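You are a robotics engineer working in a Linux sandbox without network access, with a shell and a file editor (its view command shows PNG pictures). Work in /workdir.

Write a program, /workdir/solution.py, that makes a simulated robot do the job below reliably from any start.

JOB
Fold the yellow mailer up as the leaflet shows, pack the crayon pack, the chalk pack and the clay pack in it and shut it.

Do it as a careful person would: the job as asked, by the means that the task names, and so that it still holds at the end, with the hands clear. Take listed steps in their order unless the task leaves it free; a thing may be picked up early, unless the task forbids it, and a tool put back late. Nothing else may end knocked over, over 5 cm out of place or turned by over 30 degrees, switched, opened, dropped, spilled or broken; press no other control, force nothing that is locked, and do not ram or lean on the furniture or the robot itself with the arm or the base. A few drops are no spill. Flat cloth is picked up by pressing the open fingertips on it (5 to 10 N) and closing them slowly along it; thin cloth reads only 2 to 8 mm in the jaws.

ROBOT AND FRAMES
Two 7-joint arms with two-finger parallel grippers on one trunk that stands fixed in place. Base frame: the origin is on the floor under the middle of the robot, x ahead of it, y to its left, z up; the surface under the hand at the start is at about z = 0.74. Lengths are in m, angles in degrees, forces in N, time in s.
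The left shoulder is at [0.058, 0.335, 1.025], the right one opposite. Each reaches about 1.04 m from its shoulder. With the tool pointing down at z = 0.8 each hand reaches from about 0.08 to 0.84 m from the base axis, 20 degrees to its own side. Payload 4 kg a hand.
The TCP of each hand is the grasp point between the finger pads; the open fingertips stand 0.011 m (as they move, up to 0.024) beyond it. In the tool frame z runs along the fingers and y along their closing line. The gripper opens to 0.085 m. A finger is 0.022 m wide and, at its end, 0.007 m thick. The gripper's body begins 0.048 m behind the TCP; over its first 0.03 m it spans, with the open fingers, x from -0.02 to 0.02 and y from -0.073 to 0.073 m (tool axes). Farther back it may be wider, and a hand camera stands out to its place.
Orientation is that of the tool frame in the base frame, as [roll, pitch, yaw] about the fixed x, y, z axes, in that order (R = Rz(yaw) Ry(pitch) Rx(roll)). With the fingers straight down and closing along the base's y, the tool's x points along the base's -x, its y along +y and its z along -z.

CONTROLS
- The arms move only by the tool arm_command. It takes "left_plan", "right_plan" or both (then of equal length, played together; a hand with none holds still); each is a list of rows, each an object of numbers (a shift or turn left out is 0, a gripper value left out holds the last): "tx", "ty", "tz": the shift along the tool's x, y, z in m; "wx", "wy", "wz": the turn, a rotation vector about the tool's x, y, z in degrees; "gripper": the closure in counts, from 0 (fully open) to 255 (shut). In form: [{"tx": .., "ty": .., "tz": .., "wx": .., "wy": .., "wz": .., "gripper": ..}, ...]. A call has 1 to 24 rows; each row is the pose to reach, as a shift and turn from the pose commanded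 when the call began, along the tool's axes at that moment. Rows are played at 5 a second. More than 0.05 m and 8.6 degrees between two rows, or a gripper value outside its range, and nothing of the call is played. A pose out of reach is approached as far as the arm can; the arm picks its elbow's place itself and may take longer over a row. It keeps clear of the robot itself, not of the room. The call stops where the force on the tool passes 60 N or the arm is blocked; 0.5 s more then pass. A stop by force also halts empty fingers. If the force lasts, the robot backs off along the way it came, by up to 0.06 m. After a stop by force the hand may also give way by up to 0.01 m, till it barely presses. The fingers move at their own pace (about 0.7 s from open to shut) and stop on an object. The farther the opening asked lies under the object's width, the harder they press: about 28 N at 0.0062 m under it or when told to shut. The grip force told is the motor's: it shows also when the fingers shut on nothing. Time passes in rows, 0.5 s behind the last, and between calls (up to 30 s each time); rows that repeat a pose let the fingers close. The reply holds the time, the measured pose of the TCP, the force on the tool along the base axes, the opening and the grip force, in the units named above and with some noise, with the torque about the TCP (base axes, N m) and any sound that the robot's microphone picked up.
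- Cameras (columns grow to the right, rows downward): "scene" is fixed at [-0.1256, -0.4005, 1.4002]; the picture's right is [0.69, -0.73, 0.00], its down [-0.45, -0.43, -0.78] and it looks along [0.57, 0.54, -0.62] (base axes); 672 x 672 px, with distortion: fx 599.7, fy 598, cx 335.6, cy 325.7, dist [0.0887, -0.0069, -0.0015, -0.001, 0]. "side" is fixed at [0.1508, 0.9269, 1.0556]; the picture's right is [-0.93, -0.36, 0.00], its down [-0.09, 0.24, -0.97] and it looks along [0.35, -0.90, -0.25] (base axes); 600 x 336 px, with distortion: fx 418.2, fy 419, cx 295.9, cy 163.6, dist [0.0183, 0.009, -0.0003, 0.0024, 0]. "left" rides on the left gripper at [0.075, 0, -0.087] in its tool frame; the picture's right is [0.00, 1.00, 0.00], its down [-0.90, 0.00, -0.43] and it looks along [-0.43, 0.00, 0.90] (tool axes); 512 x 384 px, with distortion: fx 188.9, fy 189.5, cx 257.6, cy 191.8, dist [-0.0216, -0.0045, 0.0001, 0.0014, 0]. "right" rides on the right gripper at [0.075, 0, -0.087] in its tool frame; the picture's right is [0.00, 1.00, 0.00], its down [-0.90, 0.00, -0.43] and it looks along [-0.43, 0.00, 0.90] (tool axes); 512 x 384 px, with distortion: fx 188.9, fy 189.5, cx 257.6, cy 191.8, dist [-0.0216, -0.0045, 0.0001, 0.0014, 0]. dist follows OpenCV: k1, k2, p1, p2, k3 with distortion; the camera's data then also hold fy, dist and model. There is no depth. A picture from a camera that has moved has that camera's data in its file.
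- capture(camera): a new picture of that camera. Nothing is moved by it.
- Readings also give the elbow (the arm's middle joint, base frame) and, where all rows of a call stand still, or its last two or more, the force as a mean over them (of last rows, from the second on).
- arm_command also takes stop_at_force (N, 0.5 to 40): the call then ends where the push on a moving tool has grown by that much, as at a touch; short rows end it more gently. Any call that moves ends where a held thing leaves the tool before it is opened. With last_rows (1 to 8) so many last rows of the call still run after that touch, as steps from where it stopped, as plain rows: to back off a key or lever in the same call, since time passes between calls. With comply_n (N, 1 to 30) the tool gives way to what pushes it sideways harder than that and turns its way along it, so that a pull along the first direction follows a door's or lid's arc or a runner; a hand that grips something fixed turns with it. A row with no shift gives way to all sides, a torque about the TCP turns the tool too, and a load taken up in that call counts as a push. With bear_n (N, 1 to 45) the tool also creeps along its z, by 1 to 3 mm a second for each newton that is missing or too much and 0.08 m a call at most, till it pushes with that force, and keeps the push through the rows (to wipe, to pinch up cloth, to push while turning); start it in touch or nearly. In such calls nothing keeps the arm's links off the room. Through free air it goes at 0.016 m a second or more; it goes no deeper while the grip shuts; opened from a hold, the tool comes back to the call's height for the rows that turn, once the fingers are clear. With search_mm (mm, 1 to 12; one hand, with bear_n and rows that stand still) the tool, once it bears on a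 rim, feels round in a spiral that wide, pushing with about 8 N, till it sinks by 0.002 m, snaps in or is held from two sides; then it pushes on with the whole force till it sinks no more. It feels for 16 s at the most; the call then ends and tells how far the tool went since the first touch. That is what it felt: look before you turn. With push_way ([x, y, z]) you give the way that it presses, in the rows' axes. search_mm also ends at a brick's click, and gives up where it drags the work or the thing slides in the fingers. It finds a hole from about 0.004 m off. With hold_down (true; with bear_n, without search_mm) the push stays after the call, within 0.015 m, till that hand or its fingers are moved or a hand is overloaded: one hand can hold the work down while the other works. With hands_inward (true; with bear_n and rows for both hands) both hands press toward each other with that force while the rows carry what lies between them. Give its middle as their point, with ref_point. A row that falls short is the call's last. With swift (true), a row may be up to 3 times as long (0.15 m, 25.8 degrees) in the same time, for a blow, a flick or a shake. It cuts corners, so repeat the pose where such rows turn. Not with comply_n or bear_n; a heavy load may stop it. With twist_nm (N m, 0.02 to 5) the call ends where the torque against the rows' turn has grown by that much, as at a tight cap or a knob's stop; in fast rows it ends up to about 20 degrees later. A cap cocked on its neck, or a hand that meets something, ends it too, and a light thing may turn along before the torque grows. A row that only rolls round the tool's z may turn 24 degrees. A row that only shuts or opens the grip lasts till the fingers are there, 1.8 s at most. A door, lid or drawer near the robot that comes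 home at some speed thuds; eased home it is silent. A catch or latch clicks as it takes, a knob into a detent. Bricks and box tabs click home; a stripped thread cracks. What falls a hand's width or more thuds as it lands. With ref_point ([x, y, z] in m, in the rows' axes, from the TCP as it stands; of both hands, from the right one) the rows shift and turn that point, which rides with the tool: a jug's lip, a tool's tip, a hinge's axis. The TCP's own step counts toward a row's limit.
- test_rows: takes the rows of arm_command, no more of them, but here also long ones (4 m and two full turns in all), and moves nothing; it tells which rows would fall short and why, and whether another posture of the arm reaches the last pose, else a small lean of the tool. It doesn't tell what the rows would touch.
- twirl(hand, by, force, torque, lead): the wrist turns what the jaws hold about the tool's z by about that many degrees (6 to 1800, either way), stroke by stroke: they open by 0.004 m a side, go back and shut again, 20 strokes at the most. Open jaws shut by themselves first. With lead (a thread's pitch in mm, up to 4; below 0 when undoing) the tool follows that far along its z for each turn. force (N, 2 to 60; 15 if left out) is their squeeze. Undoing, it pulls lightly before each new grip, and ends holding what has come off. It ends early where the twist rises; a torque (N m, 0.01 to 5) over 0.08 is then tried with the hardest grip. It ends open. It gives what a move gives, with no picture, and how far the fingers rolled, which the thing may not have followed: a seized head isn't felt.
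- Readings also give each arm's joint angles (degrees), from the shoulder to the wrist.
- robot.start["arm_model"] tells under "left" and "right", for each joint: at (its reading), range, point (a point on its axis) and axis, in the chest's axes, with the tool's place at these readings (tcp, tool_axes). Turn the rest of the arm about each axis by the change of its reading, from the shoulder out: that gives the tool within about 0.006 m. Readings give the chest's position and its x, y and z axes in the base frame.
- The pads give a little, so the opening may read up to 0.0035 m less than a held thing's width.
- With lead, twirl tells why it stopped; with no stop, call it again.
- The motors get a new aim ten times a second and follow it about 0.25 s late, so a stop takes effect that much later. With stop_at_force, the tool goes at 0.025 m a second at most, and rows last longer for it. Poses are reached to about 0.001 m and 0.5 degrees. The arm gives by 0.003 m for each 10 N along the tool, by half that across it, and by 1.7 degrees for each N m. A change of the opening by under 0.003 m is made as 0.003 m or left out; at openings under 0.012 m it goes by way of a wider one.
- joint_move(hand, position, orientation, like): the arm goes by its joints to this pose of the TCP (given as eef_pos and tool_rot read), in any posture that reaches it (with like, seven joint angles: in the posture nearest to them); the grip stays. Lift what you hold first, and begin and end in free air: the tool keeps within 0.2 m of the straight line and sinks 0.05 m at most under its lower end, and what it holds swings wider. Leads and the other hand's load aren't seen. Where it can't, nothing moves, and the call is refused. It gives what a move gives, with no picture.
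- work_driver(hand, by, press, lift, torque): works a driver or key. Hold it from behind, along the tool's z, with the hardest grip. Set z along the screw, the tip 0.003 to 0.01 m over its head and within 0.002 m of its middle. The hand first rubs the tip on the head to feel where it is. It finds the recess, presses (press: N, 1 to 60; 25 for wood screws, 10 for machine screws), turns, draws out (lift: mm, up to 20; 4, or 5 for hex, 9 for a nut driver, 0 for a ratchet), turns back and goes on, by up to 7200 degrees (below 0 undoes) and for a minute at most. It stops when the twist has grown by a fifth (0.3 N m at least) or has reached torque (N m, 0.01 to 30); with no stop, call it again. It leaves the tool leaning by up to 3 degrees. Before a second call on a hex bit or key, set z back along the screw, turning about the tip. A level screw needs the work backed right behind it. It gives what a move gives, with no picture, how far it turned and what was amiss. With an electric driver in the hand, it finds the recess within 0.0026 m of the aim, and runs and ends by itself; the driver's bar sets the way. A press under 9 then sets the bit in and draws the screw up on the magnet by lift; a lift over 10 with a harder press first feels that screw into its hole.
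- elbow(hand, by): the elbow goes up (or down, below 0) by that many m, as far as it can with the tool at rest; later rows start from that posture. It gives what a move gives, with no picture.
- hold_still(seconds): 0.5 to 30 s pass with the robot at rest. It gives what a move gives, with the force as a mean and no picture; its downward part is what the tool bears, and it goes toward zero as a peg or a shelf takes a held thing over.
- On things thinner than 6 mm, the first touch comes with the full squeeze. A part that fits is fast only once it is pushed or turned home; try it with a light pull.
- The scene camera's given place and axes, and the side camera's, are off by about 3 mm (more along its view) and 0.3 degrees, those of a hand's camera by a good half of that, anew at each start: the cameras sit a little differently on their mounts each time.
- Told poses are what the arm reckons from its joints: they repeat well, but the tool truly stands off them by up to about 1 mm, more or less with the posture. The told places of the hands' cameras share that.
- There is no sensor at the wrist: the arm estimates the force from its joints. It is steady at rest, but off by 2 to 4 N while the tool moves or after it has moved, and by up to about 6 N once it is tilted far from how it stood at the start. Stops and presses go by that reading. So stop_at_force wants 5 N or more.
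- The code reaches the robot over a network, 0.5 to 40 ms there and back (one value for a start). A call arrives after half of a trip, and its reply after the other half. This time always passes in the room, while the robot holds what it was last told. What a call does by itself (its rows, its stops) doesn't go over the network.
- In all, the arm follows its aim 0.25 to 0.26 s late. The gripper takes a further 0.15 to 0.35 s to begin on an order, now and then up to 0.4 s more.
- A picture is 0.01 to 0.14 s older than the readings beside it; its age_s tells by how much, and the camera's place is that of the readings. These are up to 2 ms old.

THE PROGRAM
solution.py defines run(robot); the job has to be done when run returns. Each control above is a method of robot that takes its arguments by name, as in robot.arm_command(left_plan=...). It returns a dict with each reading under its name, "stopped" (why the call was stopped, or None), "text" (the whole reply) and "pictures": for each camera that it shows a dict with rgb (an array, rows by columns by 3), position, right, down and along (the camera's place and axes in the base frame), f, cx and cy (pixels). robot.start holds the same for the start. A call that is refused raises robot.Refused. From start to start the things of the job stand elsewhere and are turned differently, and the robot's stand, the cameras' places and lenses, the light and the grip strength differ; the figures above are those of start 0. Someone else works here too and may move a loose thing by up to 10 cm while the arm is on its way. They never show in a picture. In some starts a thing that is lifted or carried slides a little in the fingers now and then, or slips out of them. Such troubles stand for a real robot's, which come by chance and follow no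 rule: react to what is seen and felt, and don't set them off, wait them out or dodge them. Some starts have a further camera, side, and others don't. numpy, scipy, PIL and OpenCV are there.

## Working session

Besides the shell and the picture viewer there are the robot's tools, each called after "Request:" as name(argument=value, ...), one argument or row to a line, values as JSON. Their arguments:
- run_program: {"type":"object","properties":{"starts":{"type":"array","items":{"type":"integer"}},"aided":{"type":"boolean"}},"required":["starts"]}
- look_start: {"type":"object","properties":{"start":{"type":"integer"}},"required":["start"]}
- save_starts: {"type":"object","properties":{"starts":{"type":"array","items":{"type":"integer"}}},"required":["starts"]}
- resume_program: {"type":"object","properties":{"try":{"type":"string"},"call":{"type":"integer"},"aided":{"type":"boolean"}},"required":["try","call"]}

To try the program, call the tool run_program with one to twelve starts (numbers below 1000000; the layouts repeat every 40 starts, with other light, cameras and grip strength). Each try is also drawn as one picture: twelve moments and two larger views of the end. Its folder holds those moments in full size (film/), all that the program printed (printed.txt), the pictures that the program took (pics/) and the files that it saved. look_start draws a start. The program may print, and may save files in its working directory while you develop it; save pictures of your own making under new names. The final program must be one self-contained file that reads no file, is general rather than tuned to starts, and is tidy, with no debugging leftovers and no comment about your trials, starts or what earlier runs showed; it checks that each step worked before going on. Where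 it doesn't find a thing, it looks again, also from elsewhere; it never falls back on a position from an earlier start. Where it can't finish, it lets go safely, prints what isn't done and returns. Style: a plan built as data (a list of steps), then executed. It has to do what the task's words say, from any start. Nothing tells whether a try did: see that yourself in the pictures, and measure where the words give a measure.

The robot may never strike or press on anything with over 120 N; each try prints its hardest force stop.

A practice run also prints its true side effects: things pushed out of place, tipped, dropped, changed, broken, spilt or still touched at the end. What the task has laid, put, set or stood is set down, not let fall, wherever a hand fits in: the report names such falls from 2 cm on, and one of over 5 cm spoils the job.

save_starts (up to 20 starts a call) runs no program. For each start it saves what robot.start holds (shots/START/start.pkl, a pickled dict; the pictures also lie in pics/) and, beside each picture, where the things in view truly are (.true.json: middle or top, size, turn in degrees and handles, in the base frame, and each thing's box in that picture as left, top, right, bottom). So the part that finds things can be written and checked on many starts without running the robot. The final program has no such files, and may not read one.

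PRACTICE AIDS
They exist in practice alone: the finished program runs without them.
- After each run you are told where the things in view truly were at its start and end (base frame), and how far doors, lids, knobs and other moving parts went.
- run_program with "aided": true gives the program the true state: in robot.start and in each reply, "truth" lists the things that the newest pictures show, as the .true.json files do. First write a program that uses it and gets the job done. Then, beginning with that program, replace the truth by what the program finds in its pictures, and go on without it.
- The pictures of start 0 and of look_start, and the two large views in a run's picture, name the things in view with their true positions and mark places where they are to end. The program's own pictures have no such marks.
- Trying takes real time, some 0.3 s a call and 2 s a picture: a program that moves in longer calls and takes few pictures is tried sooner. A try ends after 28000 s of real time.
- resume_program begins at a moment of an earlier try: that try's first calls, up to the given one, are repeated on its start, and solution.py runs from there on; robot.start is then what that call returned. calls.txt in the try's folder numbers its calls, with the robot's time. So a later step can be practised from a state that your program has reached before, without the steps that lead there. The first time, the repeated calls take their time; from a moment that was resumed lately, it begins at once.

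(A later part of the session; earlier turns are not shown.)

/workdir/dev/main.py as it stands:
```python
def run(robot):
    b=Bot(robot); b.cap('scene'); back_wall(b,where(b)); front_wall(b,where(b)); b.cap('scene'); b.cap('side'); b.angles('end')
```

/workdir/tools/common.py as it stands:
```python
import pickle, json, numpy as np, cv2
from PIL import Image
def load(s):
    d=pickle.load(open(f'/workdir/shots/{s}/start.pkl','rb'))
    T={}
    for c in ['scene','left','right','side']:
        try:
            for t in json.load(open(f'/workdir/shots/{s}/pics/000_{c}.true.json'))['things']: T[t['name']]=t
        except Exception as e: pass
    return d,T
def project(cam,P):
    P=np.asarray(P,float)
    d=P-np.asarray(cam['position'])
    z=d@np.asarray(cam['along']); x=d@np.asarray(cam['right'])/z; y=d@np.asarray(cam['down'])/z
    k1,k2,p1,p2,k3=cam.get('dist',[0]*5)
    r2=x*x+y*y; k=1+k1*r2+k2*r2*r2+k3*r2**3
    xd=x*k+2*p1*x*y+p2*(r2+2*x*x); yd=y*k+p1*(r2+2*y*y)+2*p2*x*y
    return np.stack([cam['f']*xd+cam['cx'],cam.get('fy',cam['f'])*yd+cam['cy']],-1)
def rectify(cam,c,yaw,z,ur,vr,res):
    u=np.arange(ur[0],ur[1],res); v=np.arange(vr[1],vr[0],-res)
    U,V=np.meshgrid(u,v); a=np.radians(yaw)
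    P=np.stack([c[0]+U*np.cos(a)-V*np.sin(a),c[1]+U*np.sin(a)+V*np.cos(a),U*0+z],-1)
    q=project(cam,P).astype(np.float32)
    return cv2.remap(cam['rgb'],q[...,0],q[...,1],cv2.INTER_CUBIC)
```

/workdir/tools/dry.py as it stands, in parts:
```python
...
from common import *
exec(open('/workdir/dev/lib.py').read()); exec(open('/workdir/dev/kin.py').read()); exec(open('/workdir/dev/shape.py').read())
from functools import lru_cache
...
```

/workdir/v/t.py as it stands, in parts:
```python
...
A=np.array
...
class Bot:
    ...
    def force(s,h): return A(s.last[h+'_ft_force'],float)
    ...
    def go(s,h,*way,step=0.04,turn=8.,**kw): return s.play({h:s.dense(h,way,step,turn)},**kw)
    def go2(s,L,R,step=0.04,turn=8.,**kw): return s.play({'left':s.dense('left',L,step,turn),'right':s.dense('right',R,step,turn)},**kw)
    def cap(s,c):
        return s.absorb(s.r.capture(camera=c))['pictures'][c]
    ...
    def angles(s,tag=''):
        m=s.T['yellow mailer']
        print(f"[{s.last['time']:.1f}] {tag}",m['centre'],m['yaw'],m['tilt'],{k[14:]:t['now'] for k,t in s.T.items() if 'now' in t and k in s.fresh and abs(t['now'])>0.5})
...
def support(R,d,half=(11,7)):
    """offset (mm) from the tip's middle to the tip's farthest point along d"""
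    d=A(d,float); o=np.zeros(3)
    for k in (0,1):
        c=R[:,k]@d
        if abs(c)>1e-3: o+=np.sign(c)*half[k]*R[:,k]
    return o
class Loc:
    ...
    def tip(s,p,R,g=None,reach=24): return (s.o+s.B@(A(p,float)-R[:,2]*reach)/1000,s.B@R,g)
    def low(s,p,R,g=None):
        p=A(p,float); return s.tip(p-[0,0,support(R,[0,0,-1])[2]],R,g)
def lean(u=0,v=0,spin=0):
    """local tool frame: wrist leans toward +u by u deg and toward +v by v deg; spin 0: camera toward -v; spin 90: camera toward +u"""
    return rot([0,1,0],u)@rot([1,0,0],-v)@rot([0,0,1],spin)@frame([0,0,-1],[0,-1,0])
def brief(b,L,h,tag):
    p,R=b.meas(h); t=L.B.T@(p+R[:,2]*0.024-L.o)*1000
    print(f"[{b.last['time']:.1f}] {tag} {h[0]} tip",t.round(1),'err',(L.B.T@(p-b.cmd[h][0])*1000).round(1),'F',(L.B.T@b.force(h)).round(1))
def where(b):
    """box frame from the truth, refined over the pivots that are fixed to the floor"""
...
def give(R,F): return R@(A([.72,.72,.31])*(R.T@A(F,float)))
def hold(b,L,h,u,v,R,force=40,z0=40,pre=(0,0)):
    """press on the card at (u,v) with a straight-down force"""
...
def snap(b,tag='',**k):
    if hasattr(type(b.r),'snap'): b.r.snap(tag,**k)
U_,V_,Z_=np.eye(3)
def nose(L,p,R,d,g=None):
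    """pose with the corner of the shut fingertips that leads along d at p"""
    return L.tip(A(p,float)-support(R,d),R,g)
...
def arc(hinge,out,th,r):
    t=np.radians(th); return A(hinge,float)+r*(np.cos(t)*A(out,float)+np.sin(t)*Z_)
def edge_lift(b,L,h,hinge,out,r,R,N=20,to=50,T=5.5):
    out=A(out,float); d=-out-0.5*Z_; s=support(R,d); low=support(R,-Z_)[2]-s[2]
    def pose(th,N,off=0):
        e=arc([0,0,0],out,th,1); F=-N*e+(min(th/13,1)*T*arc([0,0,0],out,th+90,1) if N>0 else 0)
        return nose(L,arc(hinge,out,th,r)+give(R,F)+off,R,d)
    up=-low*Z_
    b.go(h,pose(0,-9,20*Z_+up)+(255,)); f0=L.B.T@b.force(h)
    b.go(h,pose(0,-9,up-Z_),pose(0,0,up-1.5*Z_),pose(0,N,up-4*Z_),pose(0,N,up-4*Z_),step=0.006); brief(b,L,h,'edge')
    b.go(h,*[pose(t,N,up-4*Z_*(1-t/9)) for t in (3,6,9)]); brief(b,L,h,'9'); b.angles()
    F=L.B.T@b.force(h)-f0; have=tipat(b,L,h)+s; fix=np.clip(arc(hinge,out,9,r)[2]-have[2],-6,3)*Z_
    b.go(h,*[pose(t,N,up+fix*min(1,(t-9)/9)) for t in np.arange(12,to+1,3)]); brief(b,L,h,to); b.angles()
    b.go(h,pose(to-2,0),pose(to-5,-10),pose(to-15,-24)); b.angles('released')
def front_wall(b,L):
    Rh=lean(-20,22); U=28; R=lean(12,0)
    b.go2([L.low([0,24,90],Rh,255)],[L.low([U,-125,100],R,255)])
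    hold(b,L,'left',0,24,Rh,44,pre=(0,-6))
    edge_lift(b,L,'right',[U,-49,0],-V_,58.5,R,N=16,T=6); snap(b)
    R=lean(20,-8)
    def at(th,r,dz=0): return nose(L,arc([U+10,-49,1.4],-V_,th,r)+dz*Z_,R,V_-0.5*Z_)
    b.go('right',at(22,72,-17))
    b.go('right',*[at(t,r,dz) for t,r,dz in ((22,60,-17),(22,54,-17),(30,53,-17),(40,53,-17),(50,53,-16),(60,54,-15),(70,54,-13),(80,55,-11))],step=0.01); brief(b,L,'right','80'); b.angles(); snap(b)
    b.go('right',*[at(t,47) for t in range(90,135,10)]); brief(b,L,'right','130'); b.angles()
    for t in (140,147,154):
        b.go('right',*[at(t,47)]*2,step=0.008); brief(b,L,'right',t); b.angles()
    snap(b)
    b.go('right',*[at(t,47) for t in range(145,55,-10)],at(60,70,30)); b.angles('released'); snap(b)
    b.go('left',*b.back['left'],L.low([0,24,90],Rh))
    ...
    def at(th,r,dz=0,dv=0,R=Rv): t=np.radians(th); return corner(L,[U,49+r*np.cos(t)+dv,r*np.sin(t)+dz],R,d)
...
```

Request:
run_program(
  starts=[34],
  aided=true,
)

```text
start 34: the program ran to its end; ended at 84 s after 50 calls; force stops 0; side effects: none; picture: runs/020_start34/film.png
truly, at the start (base frame, m): yellow mailer middle [0.352, 0.158, 0.741], turned -92.0 degrees; crayon pack middle [0.34, -0.212, 0.753], turned -85.0 degrees; yellow mailer inside top [0.356, 0.158, 0.743], turned -92.0 degrees; chalk pack middle [0.42, -0.211, 0.753], turned -94.0 degrees; clay pack middle [0.5, -0.21, 0.753], turned -86.0 degrees; yellow mailer lid middle [0.507, 0.152, 0.741], turned to -0.0 degrees (shut 90.0, open 0.0); yellow mailer tuck flap middle [0.58, 0.149, 0.741], turned to -0.0 degrees (shut 90.0, open 0.0); yellow mailer left lid wing middle [0.511, 0.255, 0.741], turned to 0.0 degrees (shut 90.0, open 0.0); yellow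 mailer back wall middle [0.43, 0.155, 0.741], turned to -0.0 degrees (shut 90.0, open 0.0); yellow mailer right lid wing middle [0.503, 0.049, 0.741], turned to 0.0 degrees (shut 90.0, open 0.0); yellow mailer left back ear middle [0.433, 0.266, 0.741], turned to 0.0 degrees (shut 90.0, open 0.0); art goods tray middle [0.42, -0.211, 0.747], turned -89.0 degrees; mailer leaflet middle [0.758, 0.158, 0.873], turned -86.0 degrees; yellow mailer right back ear middle [0.425, 0.044, 0.741], turned to 0.0 degrees (shut 90.0, open 0.0); green plug middle [0.527, -0.377, 0.746], turned -90.0 degrees; yellow mailer left outer wall middle [0.356, 0.281, 0.741], turned to -0.0 degrees (shut 90.0, open 0.0)
truly, at the end (base frame, m): yellow mailer middle [0.352, 0.156, 0.742], turned -92.0 degrees; crayon pack middle [0.34, -0.212, 0.753], turned -85.0 degrees; yellow mailer inside top [0.356, 0.156, 0.743], turned -92.0 degrees; chalk pack middle [0.42, -0.211, 0.753], turned -94.0 degrees; clay pack middle [0.5, -0.21, 0.753], turned -86.0 degrees; yellow mailer right wall top middle [0.346, 0.001, 0.742], turned to 0.3 degrees (shut 90.0, open 0.0); yellow mailer right inner wall middle [0.345, -0.031, 0.742], turned to 0.1 degrees (shut 90.0, open 0.0); yellow mailer right back ear middle [0.404, 0.043, 0.769], turned to -4.8 degrees (shut 90.0, open 0.0); yellow mailer right outer wall middle [0.347, 0.033, 0.742], turned to -0.3 degrees (shut 90.0, open 0.0); yellow mailer right lid wing middle [0.417, 0.051, 0.846], turned to 0.3 degrees (shut 90.0, open 0.0); yellow mailer right front ear middle [0.271, 0.048, 0.744], turned to 0.0 degrees (shut 90.0, open 0.0); yellow mailer back wall middle [0.407, 0.154, 0.771], turned to 79.0 degrees (shut 90.0, open 0.0); yellow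 mailer lid middle [0.421, 0.154, 0.846], turned to 0.7 degrees (shut 90.0, open 0.0); yellow mailer front wall middle [0.274, 0.159, 0.744], turned to 3.7 degrees (shut 90.0, open 0.0); yellow mailer left lid wing middle [0.424, 0.257, 0.846], turned to 0.1 degrees (shut 90.0, open 0.0); yellow mailer tuck flap middle [0.424, 0.154, 0.918], turned to 20.6 degrees (shut 90.0, open 0.0)
truly, parts that move: yellow mailer lid turns from 90 (shut) to 0 (open) degrees: -0 at the start, -0 to 13.9 on the way, 0.7 at the end; yellow mailer tuck flap turns from 90 (shut) to 0 (open) degrees: -0 at the start, -0 to 47.5 on the way, 20.6 at the end; yellow mailer left lid wing turns from 90 (shut) to 0 (open) degrees: 0 at the start, 0 to 0.1 on the way, 0.1 at the end; yellow mailer back wall turns from 90 (shut) to 0 (open) degrees: -0 at the start, -0 to 144.9 on the way, 79 at the end; yellow mailer right lid wing turns from 90 (shut) to 0 (open) degrees: 0 at the start, 0 to 0.3 on the way, 0.3 at the end; yellow mailer left back ear turns from 90 (shut) to 0 (open) degrees: 0 at the start, -16.8 to 0 on the way, -16.8 at the end; yellow mailer right back ear turns from 90 (shut) to 0 (open) degrees: 0 at the start, -16.8 to 0 on the way, -4.8 at the end; yellow mailer left outer wall turns from 90 (shut) to 0 (open) degrees: -0 at the start, -0 to -0 on the way, 0 at the end
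ck flap': 23.2}
[46.1] th45 l tip [-12.2 250.3  39.3] err [-0.3 12.2 11.3] F [ 0.5 15.7 10.5]
[46.1]  [0.353, 0.157, 0.742] -92.0 0 {'tuck flap': 47.5}
[47.3] released [0.353, 0.157, 0.742] -92.0 0 {'tuck flap': 19.5}
[54.0] hold r tip [150.7  19.7   4. ] err [-3.9  1.9 15.3] F [-2.6 -1.  32.4]
[54.0]  [0.352, 0.156, 0.742] -92.0 0 {'tuck flap': 19.5}
[59.2] 20 l tip [ 55.4 250.   53.6] err [ 0.4  1.  -0.1] F [-2.9  2.5 -0.9]
[59.2]  [0.352, 0.156, 0.742] -92.0 0 {'lid': 7.3, 'tuck flap': 27.8, 'back wall': 7.7, 'front wall': 3.7}
[61.6] 56 l tip [ 55.6 172.5 152.3] err [ 0.5 -0.1  0.7] F [-0.9  0.7 -0.4]
[61.6]  [0.352, 0.156, 0.742] -92.0 0 {'lid': 13.9, 'tuck flap': 32.9, 'back wall': 37.7, 'front wall': 3.7}
[63.7] released [0.352, 0.156, 0.742] -92.0 0 {'lid': 0.6, 'tuck flap': 20.8, 'back wall': 12.7, 'front wall': 3.7}
[68.7] 85 l tip [ 55.5  85.9 136.9] err [ 0.5 -0.2 -0.5] F [-0.9  0.9 -2.3]
[68.7]  [0.352, 0.156, 0.742] -92.0 0 {'lid': 9.9, 'tuck flap': 20.9, 'back wall': 74.6, 'front wall': 3.7}
[70.7]  [0.352, 0.156, 0.742] -92.0 0 {'lid': 7.8, 'tuck flap': 20.9, 'back wall': 123.4, 'front wall': 3.7}
[72.6] in l tip [55.2 29.2 39. ] err [0.3 0.3 0.3] F [-2.3 -0.5  2.5]
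[72.6]  [0.352, 0.156, 0.742] -92.0 0 {'lid': 1.0, 'tuck flap': 20.6, 'back wall': 128.1, 'front wall': 3.7}
[73.7] 135 l tip [55.6 24.2 34.5] err [0.7 1.6 1.1] F [-1.5  0.7  3.3]
[73.7]  [0.352, 0.156, 0.742] -92.0 0 {'lid': 1.0, 'tuck flap': 20.6, 'back wall': 135.4, 'right back ear': -1.0, 'front wall': 3.7}
[74.9] 142 l tip [55.7 21.8 31.8] err [0.8 3.3 3.3] F [-2.7  4.5  7.2]
[74.9]  [0.352, 0.156, 0.742] -92.0 0 {'lid': 1.0, 'tuck flap': 20.6, 'back wall': 139.4, 'left back ear': -5.1, 'right back ear': -5.1, 'front wall': 3.7}
[75.8] 147 l tip [55.6 20.3 29.7] err [0.7 4.4 4.9] F [-3.3  4.2 10.5]
[75.8]  [0.352, 0.156, 0.741] -92.0 0 {'lid': 1.0, 'tuck flap': 20.6, 'back wall': 142.1, 'left back ear': -10.2, 'right back ear': -10.2, 'front wall': 3.7}
[76.7] 152 l tip [55.7 18.4 27.9] err [0.8 4.7 7. ] F [-3.5  5.9 14.7]
[76.7]  [0.352, 0.156, 0.741] -92.0 0 {'lid': 1.0, 'tuck flap': 20.6, 'back wall': 144.9, 'left back ear': -16.8, 'right back ear': -16.8, 'front wall': 3.7}
[79.9] released [0.352, 0.156, 0.742] -92.0 0 {'lid': 0.7, 'tuck flap': 20.6, 'back wall': 79.1, 'right back ear': -4.8, 'front wall': 3.7, 'right outer wall': -0.7}
[83.5] end [0.352, 0.156, 0.742] -92.0 0 {'lid': 0.7, 'tuck flap': 20.6, 'back wall': 79.0, 'right back ear': -4.8, 'front wall': 3.7}
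```

```bash
cd /workdir; head -32 runs/020_start34/printed.txt | cut -c1-200
```

```text
[7.4] hold l tip [-0.6 24.6  6.3] err [ 3.1  5.4 15.3] F [ 0.7  3.3 36.4]
[11.0] edge r tip [  22.  -118.7    0.9] err [  0.7 -11.3   3.5] F [  4.5 -16.5   9.2]
[12.2] 9 r tip [  22.1 -117.9    9.7] err [  0.9 -11.4  -1.4] F [ -0.8 -16.1  -0.6]
[12.2]  [0.352, 0.158, 0.741] -92.0 0 {'front wall': 8.4}
[16.1] 50 r tip [ 22.1 -89.1  42.5] err [ 0.2 -0.9 -0.7] F [ 0.2 -0.6  0.7]
[16.1]  [0.352, 0.158, 0.741] -92.0 0 {'front wall': 4.3}
[17.2] released [0.352, 0.158, 0.741] -92.0 0 {'front wall': 4.3}
[21.4] 80 r tip [ 31.8 -69.5  45.3] err [ 0.8 -0.1 -0.2] F [-0.9 -1.9 -0.8]
[21.4]  [0.352, 0.158, 0.741] -92.0 0 {'front wall': 3.7}
[22.9] 130 r tip [ 31.5 -29.   37.8] err [ 0.6  0.7 -0.6] F [-1.  -1.1 -0.1]
[22.9]  [0.352, 0.158, 0.741] -92.0 0 {'front wall': 3.7}
[24.1] 140 r tip [ 31.4 -24.2  32.7] err [ 0.5 -0.3  0.1] F [-0.9 -1.4 -1.4]
[24.1]  [0.352, 0.158, 0.741] -92.0 0 {'front wall': 3.7}
[25.0] 147 r tip [ 31.8 -20.6  27.2] err [ 0.9 -0.1 -0.8] F [-0.9 -1.2  0.8]
[25.0]  [0.352, 0.158, 0.741] -92.0 0 {'front wall': 3.7}
[26.0] 154 r tip [ 31.3 -18.3  22.6] err [ 0.4 -0.7 -0.4] F [-1.2 -0.9  1.3]
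[26.0]  [0.352, 0.158, 0.741] -92.0 0 {'front wall': 3.7}
[28.7] released [0.352, 0.158, 0.741] -92.0 0 {'front wall': 3.7}
[30.0] front [0.352, 0.158, 0.742] -92.0 0 {'front wall': 3.7}
[37.1] hold r tip [ 11.9 181.4   5. ] err [-8.9 -4.4 25.8] F [ -4.1 -11.2  35.6]
[41.5] edge l tip [-11.7 267.4   0.2] err [ 0.1 11.9  6. ] F [ 2.1 18.4  1.9]
[41.5]  [0.353, 0.158, 0.742] -92.0 0 {}
[42.9] th12 l tip [-12.1 265.9  10.2] err [-0.3 11.8  4.7] F [ 1.9 18.7 -0.4]
[42.9]  [0.353, 0.157, 0.742] -92.0 0 {'tuck flap': 10.9}
[44.2] th24 l tip [-12.1 263.1  21. ] err [-0.3 13.4  6.6] F [ 2.4 18.9  3. ]
[44.2]  [0.353, 0.157, 0.742] -92.0 0 {'tuck flap': 23.2}
[46.1] th45 l tip [-12.2 250.3  39.3] err [-0.3 12.2 11.3] F [ 0.5 15.7 10.5]
[46.1]  [0.353, 0.157, 0.742] -92.0 0 {'tuck flap': 47.5}
[47.3] released [0.353, 0.157, 0.742] -92.0 0 {'tuck flap': 19.5}
[54.0] hold r tip [150.7  19.7   4. ] err [-3.9  1.9 15.3] F [-2.6 -1.  32.4]
[54.0]  [0.352, 0.156, 0.742] -92.0 0 {'tuck flap': 19.5}
[59.2] 20 l tip [ 55.4 250.   53.6] err [ 0.4  1.  -0.1] F [-2.9  2.5 -0.9]
```

View /workdir/runs/020_start34/film.png

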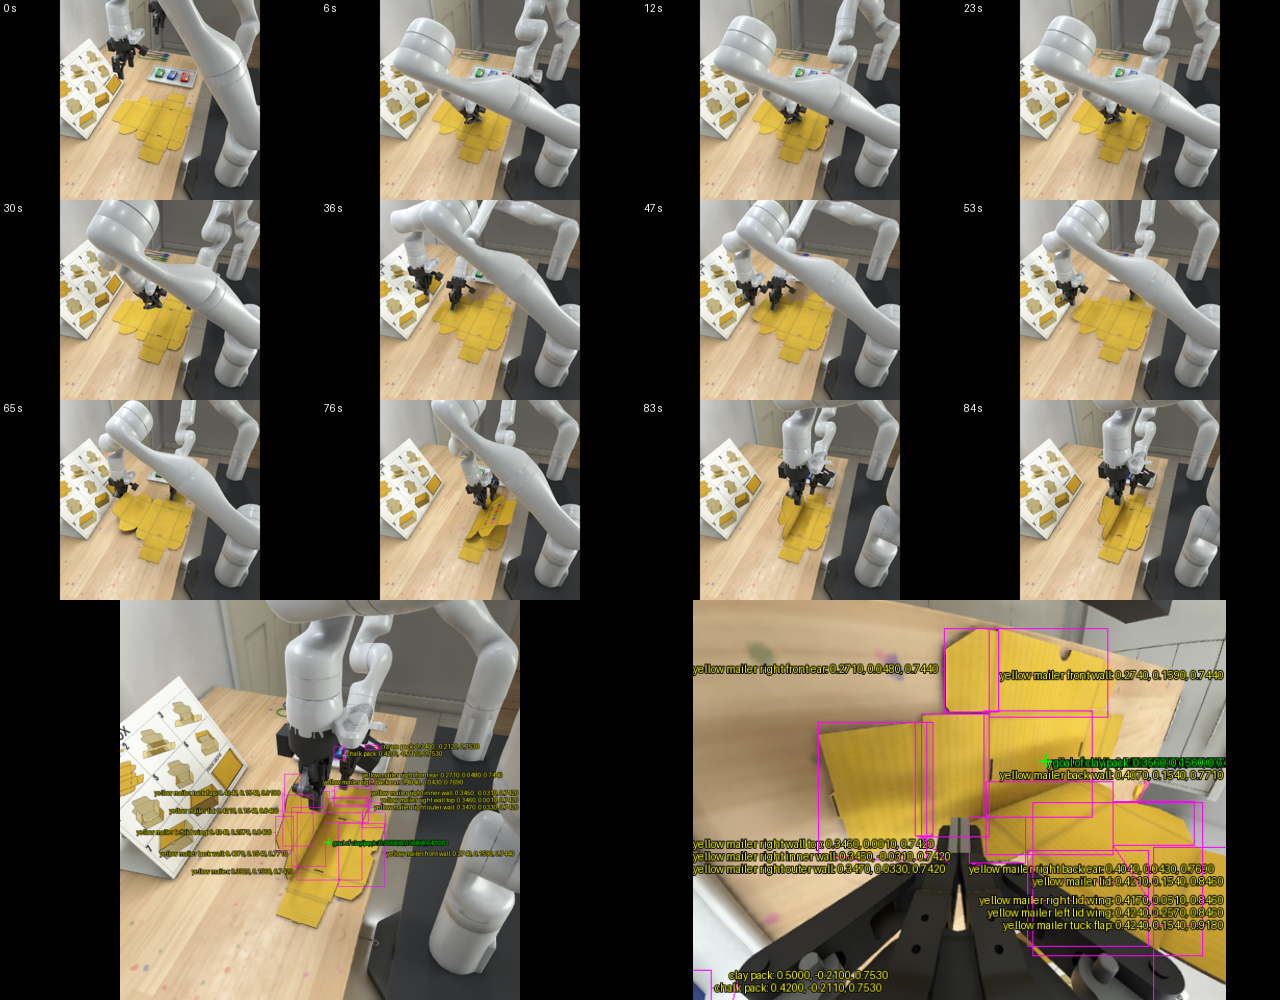

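```bash
cd /workdir; python3 - <<'EOF'
s=open('dev/lib.py').read()
s=s[:s.index('def edge_lift')]
s+='''def edge_lift(b,L,h,hinge,out,r,R,N=24,to=42,T=6.):
    """lift a flat flap by friction on its edge; True if the finger kept it"""
    out=A(out,float); d=-out-0.5*Z_; s=support(R,d); low=support(R,-Z_)[2]-s[2]
    def pose(th,N,off=0):
        e=arc([0,0,0],out,th,1); F=-N*e+(min(th/13,1)*T*arc([0,0,0],out,th+90,1) if N>0 else 0)
        return nose(L,arc(hinge,out,th,r)+give(R,F)+off,R,d)
    up=-low*Z_
    b.go(h,pose(0,-11,20*Z_+up)+(255,)); f0=L.B.T@b.force(h)
    def felt(th): return (L.B.T@b.force(h)-f0)@arc([0,0,0],out,th,1)
    b.go(h,pose(0,-11,up-Z_),pose(0,0,up-2*Z_),pose(0,N,up-4*Z_),pose(0,N,up-4*Z_),step=0.006); brief(b,L,h,'edge')
    n=N+np.clip(N-felt(0),-8,8); fix=0*Z_; th=0
    b.go(h,pose(0,n,up-4*Z_))
    for top in (6,12,18,27,to):
        b.go(h,*[pose(t,n,up+fix-4*Z_*max(0,1-t/9)) for t in np.arange(th+3,top+1,3)]); th=top; brief(b,L,h,f'{th} N {felt(th):.1f}'); b.angles()
        if felt(th)<N/3: break
        n+=np.clip(N-felt(th),-4,4)
    b.go(h,pose(th-2,0),pose(th-5,-10),pose(max(th-15,6),-24)); b.angles('released')
'''
open('dev/lib.py','w').write(s)
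s=open('dev/s.py').read()
s=s.replace("Rh=lean(-20,22); U=28","Rh=lean(-22,28); U=28").replace("[0,24,90]","[0,2,90]").replace("hold(b,L,'left',0,24,Rh,44,pre=(0,-6))","hold(b,L,'left',0,2,Rh,46,pre=(0,-10))").replace("R,N=16,T=6)","R)")
s=s.replace("b.go('right',at(22,72,-17))","b.go('right',at(17,72,-13))").replace("((22,60,-17),(22,54,-17),(30,53,-17),(40,53,-17)","((17,62,-13),(17,52,-13),(24,52,-14),(31,52,-15),(40,53,-16)")
s=s.replace("for t in (140,147,154):","for t in (140,150,158,166,174):").replace("range(145,55,-10)],at(60,70,30)","range(160,55,-10)],at(60,70,30)")
open('dev/s.py','w').write(s)
EOF
cat > v/m.py <<'EOF'
SIM=dict(box=(0.33,0.19,-90))
def run(robot):
    b=Bot(robot); b.cap('scene'); b.cap('side'); front_wall(b,where(b)); b.cap('scene'); b.angles('front')
EOF
cat dev/lib.py dev/s.py v/m.py > v/t.py; python3 tools/sim.py 34 v/t.py | cut -c1-220 | grep -E '##|sim|front \['; sed -i "s/b.cap('scene'); b.cap('side')/b.cap('scene')/" v/t.py; cp v/t.py solution.py
```

```text
   ## call 23 [] {'r:wedge>front wall': 0.3}
[26.5] front [0.3342, 0.1901, 0.7414] -88.3 0.0 {'front wall': 75.8}
sim 25 calls 26 s; real 4 hardest 60
```

Request:
run_program(
  starts=[34],
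  aided=true,
)

```text
start 34: the program ran to its end; ended at 35 s after 25 calls; force stops 0; side effects: none; picture: runs/021_start34/film.png
truly, at the start (base frame, m): yellow mailer middle [0.352, 0.158, 0.741], turned -92.0 degrees; crayon pack middle [0.34, -0.212, 0.753], turned -85.0 degrees; yellow mailer inside top [0.356, 0.158, 0.743], turned -92.0 degrees; chalk pack middle [0.42, -0.211, 0.753], turned -94.0 degrees; clay pack middle [0.5, -0.21, 0.753], turned -86.0 degrees; yellow mailer lid middle [0.507, 0.152, 0.741], turned to -0.0 degrees (shut 90.0, open 0.0); yellow mailer tuck flap middle [0.58, 0.149, 0.741], turned to -0.0 degrees (shut 90.0, open 0.0); yellow mailer left lid wing middle [0.511, 0.255, 0.741], turned to 0.0 degrees (shut 90.0, open 0.0); yellow mailer back wall middle [0.43, 0.155, 0.741], turned to -0.0 degrees (shut 90.0, open 0.0); yellow mailer right lid wing middle [0.503, 0.049, 0.741], turned to 0.0 degrees (shut 90.0, open 0.0); yellow mailer left back ear middle [0.433, 0.266, 0.741], turned to 0.0 degrees (shut 90.0, open 0.0); art goods tray middle [0.42, -0.211, 0.747], turned -89.0 degrees; mailer leaflet middle [0.758, 0.158, 0.873], turned -86.0 degrees; yellow mailer right back ear middle [0.425, 0.044, 0.741], turned to 0.0 degrees (shut 90.0, open 0.0); green plug middle [0.527, -0.377, 0.746], turned -90.0 degrees; yellow mailer left outer wall middle [0.356, 0.281, 0.741], turned to -0.0 degrees (shut 90.0, open 0.0)
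truly, at the end (base frame, m): yellow mailer middle [0.353, 0.158, 0.742], turned -91.0 degrees; crayon pack middle [0.34, -0.212, 0.753], turned -85.0 degrees; yellow mailer inside top [0.357, 0.158, 0.743], turned -91.0 degrees; chalk pack middle [0.42, -0.211, 0.753], turned -94.0 degrees; clay pack middle [0.5, -0.21, 0.753], turned -86.0 degrees; yellow mailer front wall middle [0.301, 0.159, 0.77], turned to 82.8 degrees (shut 90.0, open 0.0); yellow mailer right front ear middle [0.293, 0.049, 0.769], turned to -15.4 degrees (shut 90.0, open 0.0); yellow mailer back wall middle [0.432, 0.157, 0.742], turned to 0.0 degrees (shut 90.0, open 0.0); yellow mailer left front ear middle [0.297, 0.27, 0.769], turned to -15.4 degrees (shut 90.0, open 0.0); yellow mailer left outer wall middle [0.356, 0.281, 0.742], turned to 0.0 degrees (shut 90.0, open 0.0); yellow mailer left back ear middle [0.432, 0.268, 0.742], turned to 0.0 degrees (shut 90.0, open 0.0); yellow mailer right outer wall middle [0.351, 0.036, 0.742], turned to 0.0 degrees (shut 90.0, open 0.0); yellow mailer right back ear middle [0.429, 0.046, 0.742], turned to 0.0 degrees (shut 90.0, open 0.0); yellow mailer lid middle [0.509, 0.156, 0.742], turned to -0.0 degrees (shut 90.0, open 0.0); yellow mailer left wall top middle [0.356, 0.314, 0.742], turned to -0.0 degrees (shut 90.0, open 0.0); yellow mailer right wall top middle [0.351, 0.003, 0.742], turned to 0.0 degrees (shut 90.0, open 0.0)
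truly, parts that move: yellow mailer lid turns from 90 (shut) to 0 (open) degrees: -0 at the start, -0 to -0 on the way, -0 at the end; yellow mailer tuck flap turns from 90 (shut) to 0 (open) degrees: -0 at the start, -0 to -0 on the way, -0 at the end; yellow mailer left lid wing turns from 90 (shut) to 0 (open) degrees: 0 at the start, 0 to 0 on the way, 0 at the end; yellow mailer back wall turns from 90 (shut) to 0 (open) degrees: -0 at the start, -0 to -0 on the way, 0 at the end; yellow mailer right lid wing turns from 90 (shut) to 0 (open) degrees: 0 at the start, 0 to 0 on the way, 0 at the end; yellow mailer left back ear turns from 90 (shut) to 0 (open) degrees: 0 at the start, 0 to 0 on the way, 0 at the end; yellow mailer right back ear turns from 90 (shut) to 0 (open) degrees: 0 at the start, 0 to 0 on the way, 0 at the end; yellow mailer left outer wall turns from 90 (shut) to 0 (open) degrees: -0 at the start, -0 to 0.1 on the way, 0 at the end
[7.4] hold l tip [-0.6  2.1  7.5] err [ 3.4  6.4 15.8] F [-0.1  5.9 39.9]
[11.1] edge r tip [  21.7 -118.7    0.9] err [  0.5 -16.8   3.5] F [  4.9 -23.6  10.8]
[12.7] 6 N 19.3 r tip [  22.8 -114.3    3.8] err [  1.4 -14.1  -2.4] F [  2.7 -21.   -0.4]
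[12.7]  [0.356, 0.159, 0.741] -91.0 0 {'front wall': 2.6}
[13.7] 12 N 23.2 r tip [  22.9 -113.4   11. ] err [  1.5 -17.2  -2.3] F [  1.6 -25.1   1.6]
[13.7]  [0.356, 0.159, 0.741] -91.0 0 {'front wall': 9.6}
[14.6] 18 N 21.2 r tip [  22.7 -112.    16.5] err [  1.  -17.8  -1.8] F [  3.3 -24.1  -0.3]
[14.6]  [0.356, 0.159, 0.741] -91.0 0 {'front wall': 15.3}
[15.7] 27 N 24.7 r tip [  22.9 -108.7   25.5] err [  0.8 -19.1   0.7] F [  3.  -25.9   7. ]
[15.7]  [0.356, 0.159, 0.741] -91.0 0 {'front wall': 24.5}
[17.3] 42 N 24.0 r tip [ 22.6 -98.9  40.3] err [ -0.1 -15.3   5.4] F [  4.4 -21.7  13.8]
[17.3]  [0.356, 0.159, 0.741] -91.0 0 {'front wall': 41.7}
[19.2] released [0.356, 0.159, 0.741] -91.0 0 {'front wall': 15.9}
[23.4] 80 r tip [ 30.9 -71.9  44.7] err [ 0.  -2.3 -0.8] F [-1.8 -3.6 -0.3]
[23.4]  [0.356, 0.159, 0.741] -91.0 0 {'front wall': 73.2}
[24.9] 130 r tip [ 30.1 -30.3  40.2] err [-0.7 -0.5  1.8] F [-1.2 -3.2  4.1]
[24.9]  [0.356, 0.159, 0.741] -91.0 0 {'front wall': 123.8}
[26.1] 140 r tip [ 30.5 -24.2  34.8] err [-0.4 -0.3  2.2] F [-1.2 -2.8  4.6]
[26.1]  [0.356, 0.159, 0.741] -91.0 0 {'front wall': 134.0}
[27.2] 150 r tip [ 30.4 -20.5  31.2] err [-0.4 -1.4  5.3] F [ 2.1 -4.5  9.5]
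[27.2]  [0.356, 0.159, 0.741] -91.0 0 {'front wall': 139.7, 'right front ear': -9.3, 'left front ear': -9.3}
[28.1] 158 r tip [ 30.3 -17.9  27.6] err [-0.5 -1.6  7.6] F [ 1.6 -6.2 14.5]
[28.1]  [0.356, 0.159, 0.741] -91.0 0 {'front wall': 144.9, 'right front ear': -21.4, 'left front ear': -21.4}
[29.1] 166 r tip [ 29.9 -16.   25.2] err [-0.7 -1.9 11.3] F [ 4.7 -6.7 21.3]
[29.1]  [0.356, 0.159, 0.741] -91.0 0 {'front wall': 148.7, 'right front ear': -34.0, 'left front ear': -34.0}
[30.0] 174 r tip [ 30.3 -15.9  24.5] err [-0.3 -3.  17.1] F [ 10.1 -10.4  33.3]
[30.0]  [0.356, 0.159, 0.741] -91.0 0 {'front wall': 149.3, 'right front ear': -37.4, 'left front ear': -37.4}
[33.1] released [0.356, 0.159, 0.741] -91.0 0 {'front wall': 82.9, 'right front ear': -15.4, 'left front ear': -15.4}
[34.5] front [0.353, 0.158, 0.742] -91.0 0 {'front wall': 82.8, 'right front ear': -15.4, 'left front ear': -15.4}
```

```bash
cd /workdir
python3 - <<'EOF'
s=open('dev/s.py').read()
s=s.replace("for t in (140,150,158,166,174):","for t in (140,150,160):").replace("range(160,55,-10)],at(60,70,30)","range(150,55,-10)],at(60,70,30)")
s+='''
def ear(b,L,h,s,f,wall):
    """s: +1 right, f: +1 back"""
    w=arc([0,0,0],f*V_,wall,1); n=arc([0,0,0],f*V_,wall+90,1); H=A([s*90,f*49,1.4])
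    leans=[(0,46,0),(35,44,-3),(100,24,-12),(170,15,-16)] if f>0 else [(0,25,0),(100,22,0),(170,15,0)]
    def at(th,r=31,dz=0,more=0):
        t=np.radians(th); e=s*np.cos(t)*U_+np.sin(t)*n; d=-s*np.sin(t)*U_+np.cos(t)*n
        a,lu,lv=A(leans).T; R=lean(s*np.interp(th,a,lu),np.interp(th,a,lv))
        p=H+22*w+r*e-d*(support(R,d)@d+1.4-more); p[2]=min(p[2],28)+dz
        return L.tip(p,R,255)
    if f>0: b.go(h,at(-10,90,90,-12),at(-10,90,0,-14),at(-10,33,0,-14),step=0.04)
    else: b.go(h,at(-10,33,90,-12),at(-10,33,0,-12),step=0.04)
    snap(b,'',views=((-90+s*70,20),))
    for a,c in ((-20,60),(60,130),(130,180)):
        b.go(h,*[at(t,more=np.interp(t,[0,120,180],[0,2,4])) for t in np.arange(a+10,c+1,10)]); brief(b,L,h,c); b.angles(); snap(b,c,views=((-90+s*40,45),))
    b.go(h,*[at(t) for t in range(165,69,-15)],at(70,36,10,-4),at(70,70,90,-4)); b.angles('released')
def ears(b,L):
    T=lambda k: b.T['yellow mailer '+k]['now']
    for s,h,o in ((1,'right','left'),(-1,'left','right')):
        Rh=lean(-s*(25 if s>0 else 8),-12); u=-s*35
        b.go2(*[[L.low([u,-10,130],Rh,255)],[L.low([s*170,-70,130],lean(s*25,0),255)]][::s])
        hold(b,L,o,u,0,Rh,30,z0=60)
        ear(b,L,h,s,-1,T('front wall')); ear(b,L,h,s,1,T('back wall'))
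        b.go(o,*b.back[o],L.low([u,-10,130],Rh))
'''
open('dev/s.py','w').write(s)
EOF
cat > v/m.py <<'EOF'
SIM=dict(box=(0.35,0.19,-90),fold={'front wall':80,'back wall':80,'tuck flap':21})
def run(robot):
    b=Bot(robot); ears(b,where(b)); b.angles('end')
EOF
cat dev/lib.py dev/s.py v/m.py > v/t.py; python3 tools/sim.py 34 v/t.py | cut -c1-250 | sed "s/'//g" | grep -v ' tip '
```

```text
   ## call 1 [] {l:link>tuck flap: 1.8}
   ## call 2 [left UNREACHABLE j4, left near limit j4] {l:link>tuck flap: 18.7, l:camarm>tuck flap: 35.4, l:link>lid: 15.5, l:body>left lid wing: 2.1, l:camarm>left lid wing: 26.2, l:module>tuck flap: 1.3}
   ## call 3 [left UNREACHABLE j4] {l:module>tuck flap: 3.0, l:body>left lid wing: 6.3, l:camarm>left lid wing: 18.3}
   ## call 4 [left UNREACHABLE j4] {l:camarm>left lid wing: 13.0, l:body>left lid wing: 4.2}
   ## call 5 [] {l:body>left lid wing: 2.1, l:camarm>left lid wing: 7.6, r:palm>right lid wing: 1.7}
[8.4]  [0.1485, 0.178, 0.772] -103.2 37.7 {front wall: 80.2, back wall: 77.0, lid: 33.0, tuck flap: 21.0, left lid wing: 3.4}
   ## call 7 [] {r:cam>tuck flap: 2.1, l:camarm>left lid wing: 1.3}
[10.1]  [0.1445, 0.1927, 0.7766] -104.6 41.9 {front wall: 80.2, back wall: 77.2, lid: 34.5, tuck flap: 21.0, left lid wing: 3.0, left outer wall: 1.5}
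   ## call 8 [] {r:cam>tuck flap: 4.1, l:camarm>left lid wing: 1.7, l:body>left lid wing: 1.2, l:cam>lid: 5.0}
[11.4]  [0.1332, 0.2332, 0.7869] -114.2 51.8 {front wall: 80.2, back wall: 78.7, lid: 38.0, tuck flap: 21.5, left lid wing: 9.9, left outer wall: 1.5}
   ## call 9 [] {l:cam>lid: 3.1, r:cam>tuck flap: 2.9, l:body>left lid wing: 1.9}
[13.9] released [0.1361, 0.2232, 0.7783] -108.8 47.8 {front wall: 80.2, back wall: 78.2, lid: 34.1, tuck flap: 21.1, left lid wing: 4.0}
   ## call 10 [] {l:cam>lid: 0.3}
   ## call 11 [] {l:cam>lid: 0.3}
[17.7]  [0.1359, 0.2232, 0.7783] -108.7 47.8 {front wall: 80.2, back wall: 78.2, lid: 33.9, tuck flap: 21.0, left lid wing: 4.1}
   ## call 12 [] {l:cam>lid: 0.3}
[19.4]  [0.1359, 0.2233, 0.7783] -108.8 47.7 {front wall: 80.2, back wall: 78.2, lid: 33.9, tuck flap: 21.0, left lid wing: 4.1}
   ## call 13 [] {l:cam>lid: 0.3}
[20.7]  [0.1358, 0.2233, 0.7783] -108.8 47.7 {front wall: 80.2, back wall: 78.2, lid: 33.8, tuck flap: 21.0, left lid wing: 4.2}
   ## call 14 [] {l:cam>lid: 0.3}
[23.2] released [0.1357, 0.2233, 0.7783] -108.8 47.7 {front wall: 80.2, back wall: 78.2, lid: 33.7, tuck flap: 21.0, left lid wing: 4.2}
   ## call 15 [left UNREACHABLE j4, left near limit j4] {}
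   ## call 17 [] {r:wedge>tuck flap: 1.1, r:link>tuck flap: 0.8}
   ## call 18 [] {r:link>tuck flap: 0.3, r:wedge>tuck flap: 0.3}
   ## call 19 [] {r:link>tuck flap: 0.2}
   ## call 20 [left near limit j4] {r:wedge>tuck flap: 0.2, l:link>left front ear: 1.9, r:link>tuck flap: 0.5, r:cam>front wall: 0.8}
   ## call 21 [left near limit j4] {r:cam>front wall: 0.8}
[31.7]  [0.1639, 0.1913, 0.8133] -92.5 129.6 {front wall: 86.9, back wall: 94.3, lid: 35.3, tuck flap: 20.8, left lid wing: 3.6}
   ## call 22 [] {r:cam>front wall: 0.8}
[33.4]  [0.1639, 0.1913, 0.8134] -92.5 129.6 {front wall: 87.0, back wall: 94.1, lid: 35.4, tuck flap: 20.9, left lid wing: 3.6}
   ## call 23 [left near limit j4] {r:cam>front wall: 0.8}
[34.7]  [0.164, 0.1913, 0.8134] -92.5 129.6 {front wall: 87.1, back wall: 94.1, lid: 35.5, tuck flap: 20.9, left lid wing: 3.5}
   ## call 24 [] {r:cam>front wall: 0.8}
[37.2] released [0.164, 0.1913, 0.8135] -92.5 129.6 {front wall: 87.2, back wall: 94.0, lid: 35.6, tuck flap: 20.9, left lid wing: 3.5}
   ## call 25 [] {r:cam>front wall: 0.8}
   ## call 26 [] {r:cam>front wall: 0.8}
[41.0]  [0.164, 0.1913, 0.8136] -92.5 129.6 {front wall: 87.3, back wall: 93.9, lid: 35.6, tuck flap: 20.9, left lid wing: 3.5}
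   ## call 27 [left near limit j4] {r:cam>front wall: 0.8}
[42.7]  [0.164, 0.1913, 0.8136] -92.5 129.6 {front wall: 87.3, back wall: 93.9, lid: 35.7, tuck flap: 20.9, left lid wing: 3.5}
   ## call 28 [left UNREACHABLE j4, left near limit j4] {r:cam>front wall: 0.8}
[44.0]  [0.164, 0.1913, 0.8136] -92.5 129.6 {front wall: 87.3, back wall: 93.9, lid: 35.7, tuck flap: 20.9, left lid wing: 3.5}
   ## call 29 [left UNREACHABLE j4, left near limit j4] {r:cam>front wall: 0.8}
[46.5] released [0.164, 0.1913, 0.8136] -92.5 129.5 {front wall: 87.3, back wall: 93.9, lid: 35.7, tuck flap: 20.9, left lid wing: 3.5}
   ## call 30 [] {r:cam>front wall: 0.7}
[47.8] end [0.1527, 0.1918, 0.8179] -92.5 115.8 {front wall: 81.8, back wall: 82.5, lid: 33.3, tuck flap: 20.9, left lid wing: 3.5}
sim 30 calls 48 s; real 6 hardest 44
```

```bash
cd /workdir; cat > tools/go.sh <<'EOF'
#!/bin/bash
# usage: tools/go.sh START [lines]  : surrogate run of dev/lib.py+dev/s.py+v/m.py
cd /workdir; cat dev/lib.py dev/s.py v/m.py > v/t.py
python3 tools/sim.py $1 v/t.py 2>&1 | sed -e "s/'//g" -e 's/left /l./g;s/right /r./g;s/ wall//g;s/ flap//g;s/lid wing/wing/g;s/, 0.74[0-9]*\]/]/' | grep -v "${SKIP:- tip }" | cut -c1-200 | head -${2:-40}
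EOF
chmod +x tools/go.sh
cat > v/m.py <<'EOF'
SIM=dict(box=(0.44,0.19,-90),fold={'front wall':80,'back wall':80,'tuck flap':21})
def park(b,L): b.go2([L.low([-160,-40,250],lean(),255)],[L.low([160,-40,250],lean(),255)])
def run(robot):
    b=Bot(robot); park(b,where(b)); ears(b,where(b)); b.angles('end')
EOF
tools/go.sh 34
```

```text
   ## call 6 [] {r:wedge>r.front ear: 1.0}
[8.6]  [0.4483, 0.1893] -85.3 0.1 {front: 100.5, back: 81.2, tuck: 21.0, r.front ear: 9.3}
   ## call 7 [] {l:palm>front: 1.9, l:link>front: 2.3}
[10.3]  [0.454, 0.193] -79.8 0.1 {front: 104.9, back: 81.1, tuck: 21.0}
   ## call 8 [] {r:wedge>front: 2.2}
[11.6]  [0.4538, 0.1915] -79.9 0.0 {front: 84.8, back: 81.0, tuck: 21.0}
   ## call 9 [] {r:wedge>front: 1.3, l:link>front: 3.5, r:wedge>r.front ear: 2.3}
[14.1] released [0.4532, 0.1899] -79.4 0.1 {front: 79.4, back: 81.1, tuck: 21.0}
[17.9]  [0.4514, 0.1924] -77.7 0.0 {front: 79.5, back: 81.1, tuck: 21.0, r.back ear: 1.3}
[19.6]  [0.4513, 0.1907] -78.2 0.1 {front: 79.6, back: 81.2, tuck: 21.0, r.back ear: 1.2}
[20.9]  [0.4511, 0.1899] -78.5 0.0 {front: 79.7, back: 81.1, tuck: 21.0, r.back ear: 1.2}
[23.4] released [0.4505, 0.1893] -79.0 0.0 {front: 79.7, back: 81.1, tuck: 21.0, r.back ear: 1.2}
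   ## call 20 [] {r:link>front: 5.6, l:wedge>l.front ear: 4.7}
[31.2]  [0.4517, 0.1912] -80.5 0.0 {front: 84.3, back: 80.4, tuck: 21.0, r.back ear: 1.1, l.front ear: 62.4}
   ## call 21 [] {r:link>front: 1.3, l:wedge>l.front ear: 5.3}
[32.9]  [0.4517, 0.1912] -80.5 0.0 {front: 81.5, back: 80.2, tuck: 21.0, r.back ear: 1.1, l.front ear: 124.4}
   ## call 22 [] {l:wedge>l.front ear: 4.5}
[34.2]  [0.4516, 0.1912] -80.5 0.0 {front: 62.8, back: 80.0, tuck: 21.0, r.back ear: 1.1, l.front ear: 169.5}
   ## call 23 [] {l:wedge>l.front ear: 2.4}
[36.7] released [0.4516, 0.1912] -80.5 0.0 {front: 78.6, back: 79.8, tuck: 21.0, r.back ear: 1.1, l.front ear: 95.9}
   ## call 25 [] {l:link>l.wing: 0.5, l:palm>l.wing: 9.3}
[40.5]  [0.4464, 0.1913] -77.3 0.0 {front: 79.5, back: 102.6, tuck: 21.0, r.back ear: 1.1, l.front ear: 95.4, l.back ear: 8.0, l.wing: -3.3}
   ## call 26 [] {r:block>tuck: 15.3, l:palm>l.wing: 21.4, l:body>l.wing: 7.5, l:link>l.wing: 18.6, l:link>lid: 16.7, r:link>front: 0.6}
[42.2]  [0.4321, 0.1845] -65.4 0.0 {front: 79.2, back: 103.5, lid: -2.1, tuck: 17.5, r.back ear: 1.2, l.front ear: 95.2, l.back ear: 2.6, l.wing: 9.0}
   ## call 27 [] {r:block>tuck: 12.7, l:body>l.wing: 3.7, l:link>lid: 12.9, l:body>lid: 3.3, r:link>front: 0.5, l:module>tuck: 22.3, l:camarm>l.wing: 7.9}
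[43.5]  [0.4336, 0.1828] -64.6 0.5 {front: 78.6, back: 103.6, lid: -2.1, tuck: 19.2, r.back ear: 1.2, l.front ear: 95.1, l.back ear: 2.5}
   ## call 28 [] {l:body>lid: 1.7, l:link>lid: 11.0, l:module>tuck: 20.8, r:block>tuck: 10.4, l:body>l.wing: 1.1, l:camarm>l.wing: 6.9, r:link>front: 0.6, l:link>l.wing: 1.1, l:wedge>l.wing: 0.3}
[46.0] released [0.429, 0.1853] -60.5 0.0 {front: 77.9, back: 87.1, lid: 0.9, tuck: 20.9, r.back ear: 1.1, l.front ear: 94.9, l.back ear: 2.5, l.wing: 0.6}
   ## call 29 [] {l:wedge>l.wing: 0.5}
[47.3] end [0.4244, 0.1843] -56.4 0.0 {front: 78.7, back: 82.4, tuck: 21.0, r.back ear: 1.1, l.front ear: 94.8, l.back ear: 2.5}
sim 29 calls 47 s; real 7 hardest 51
```

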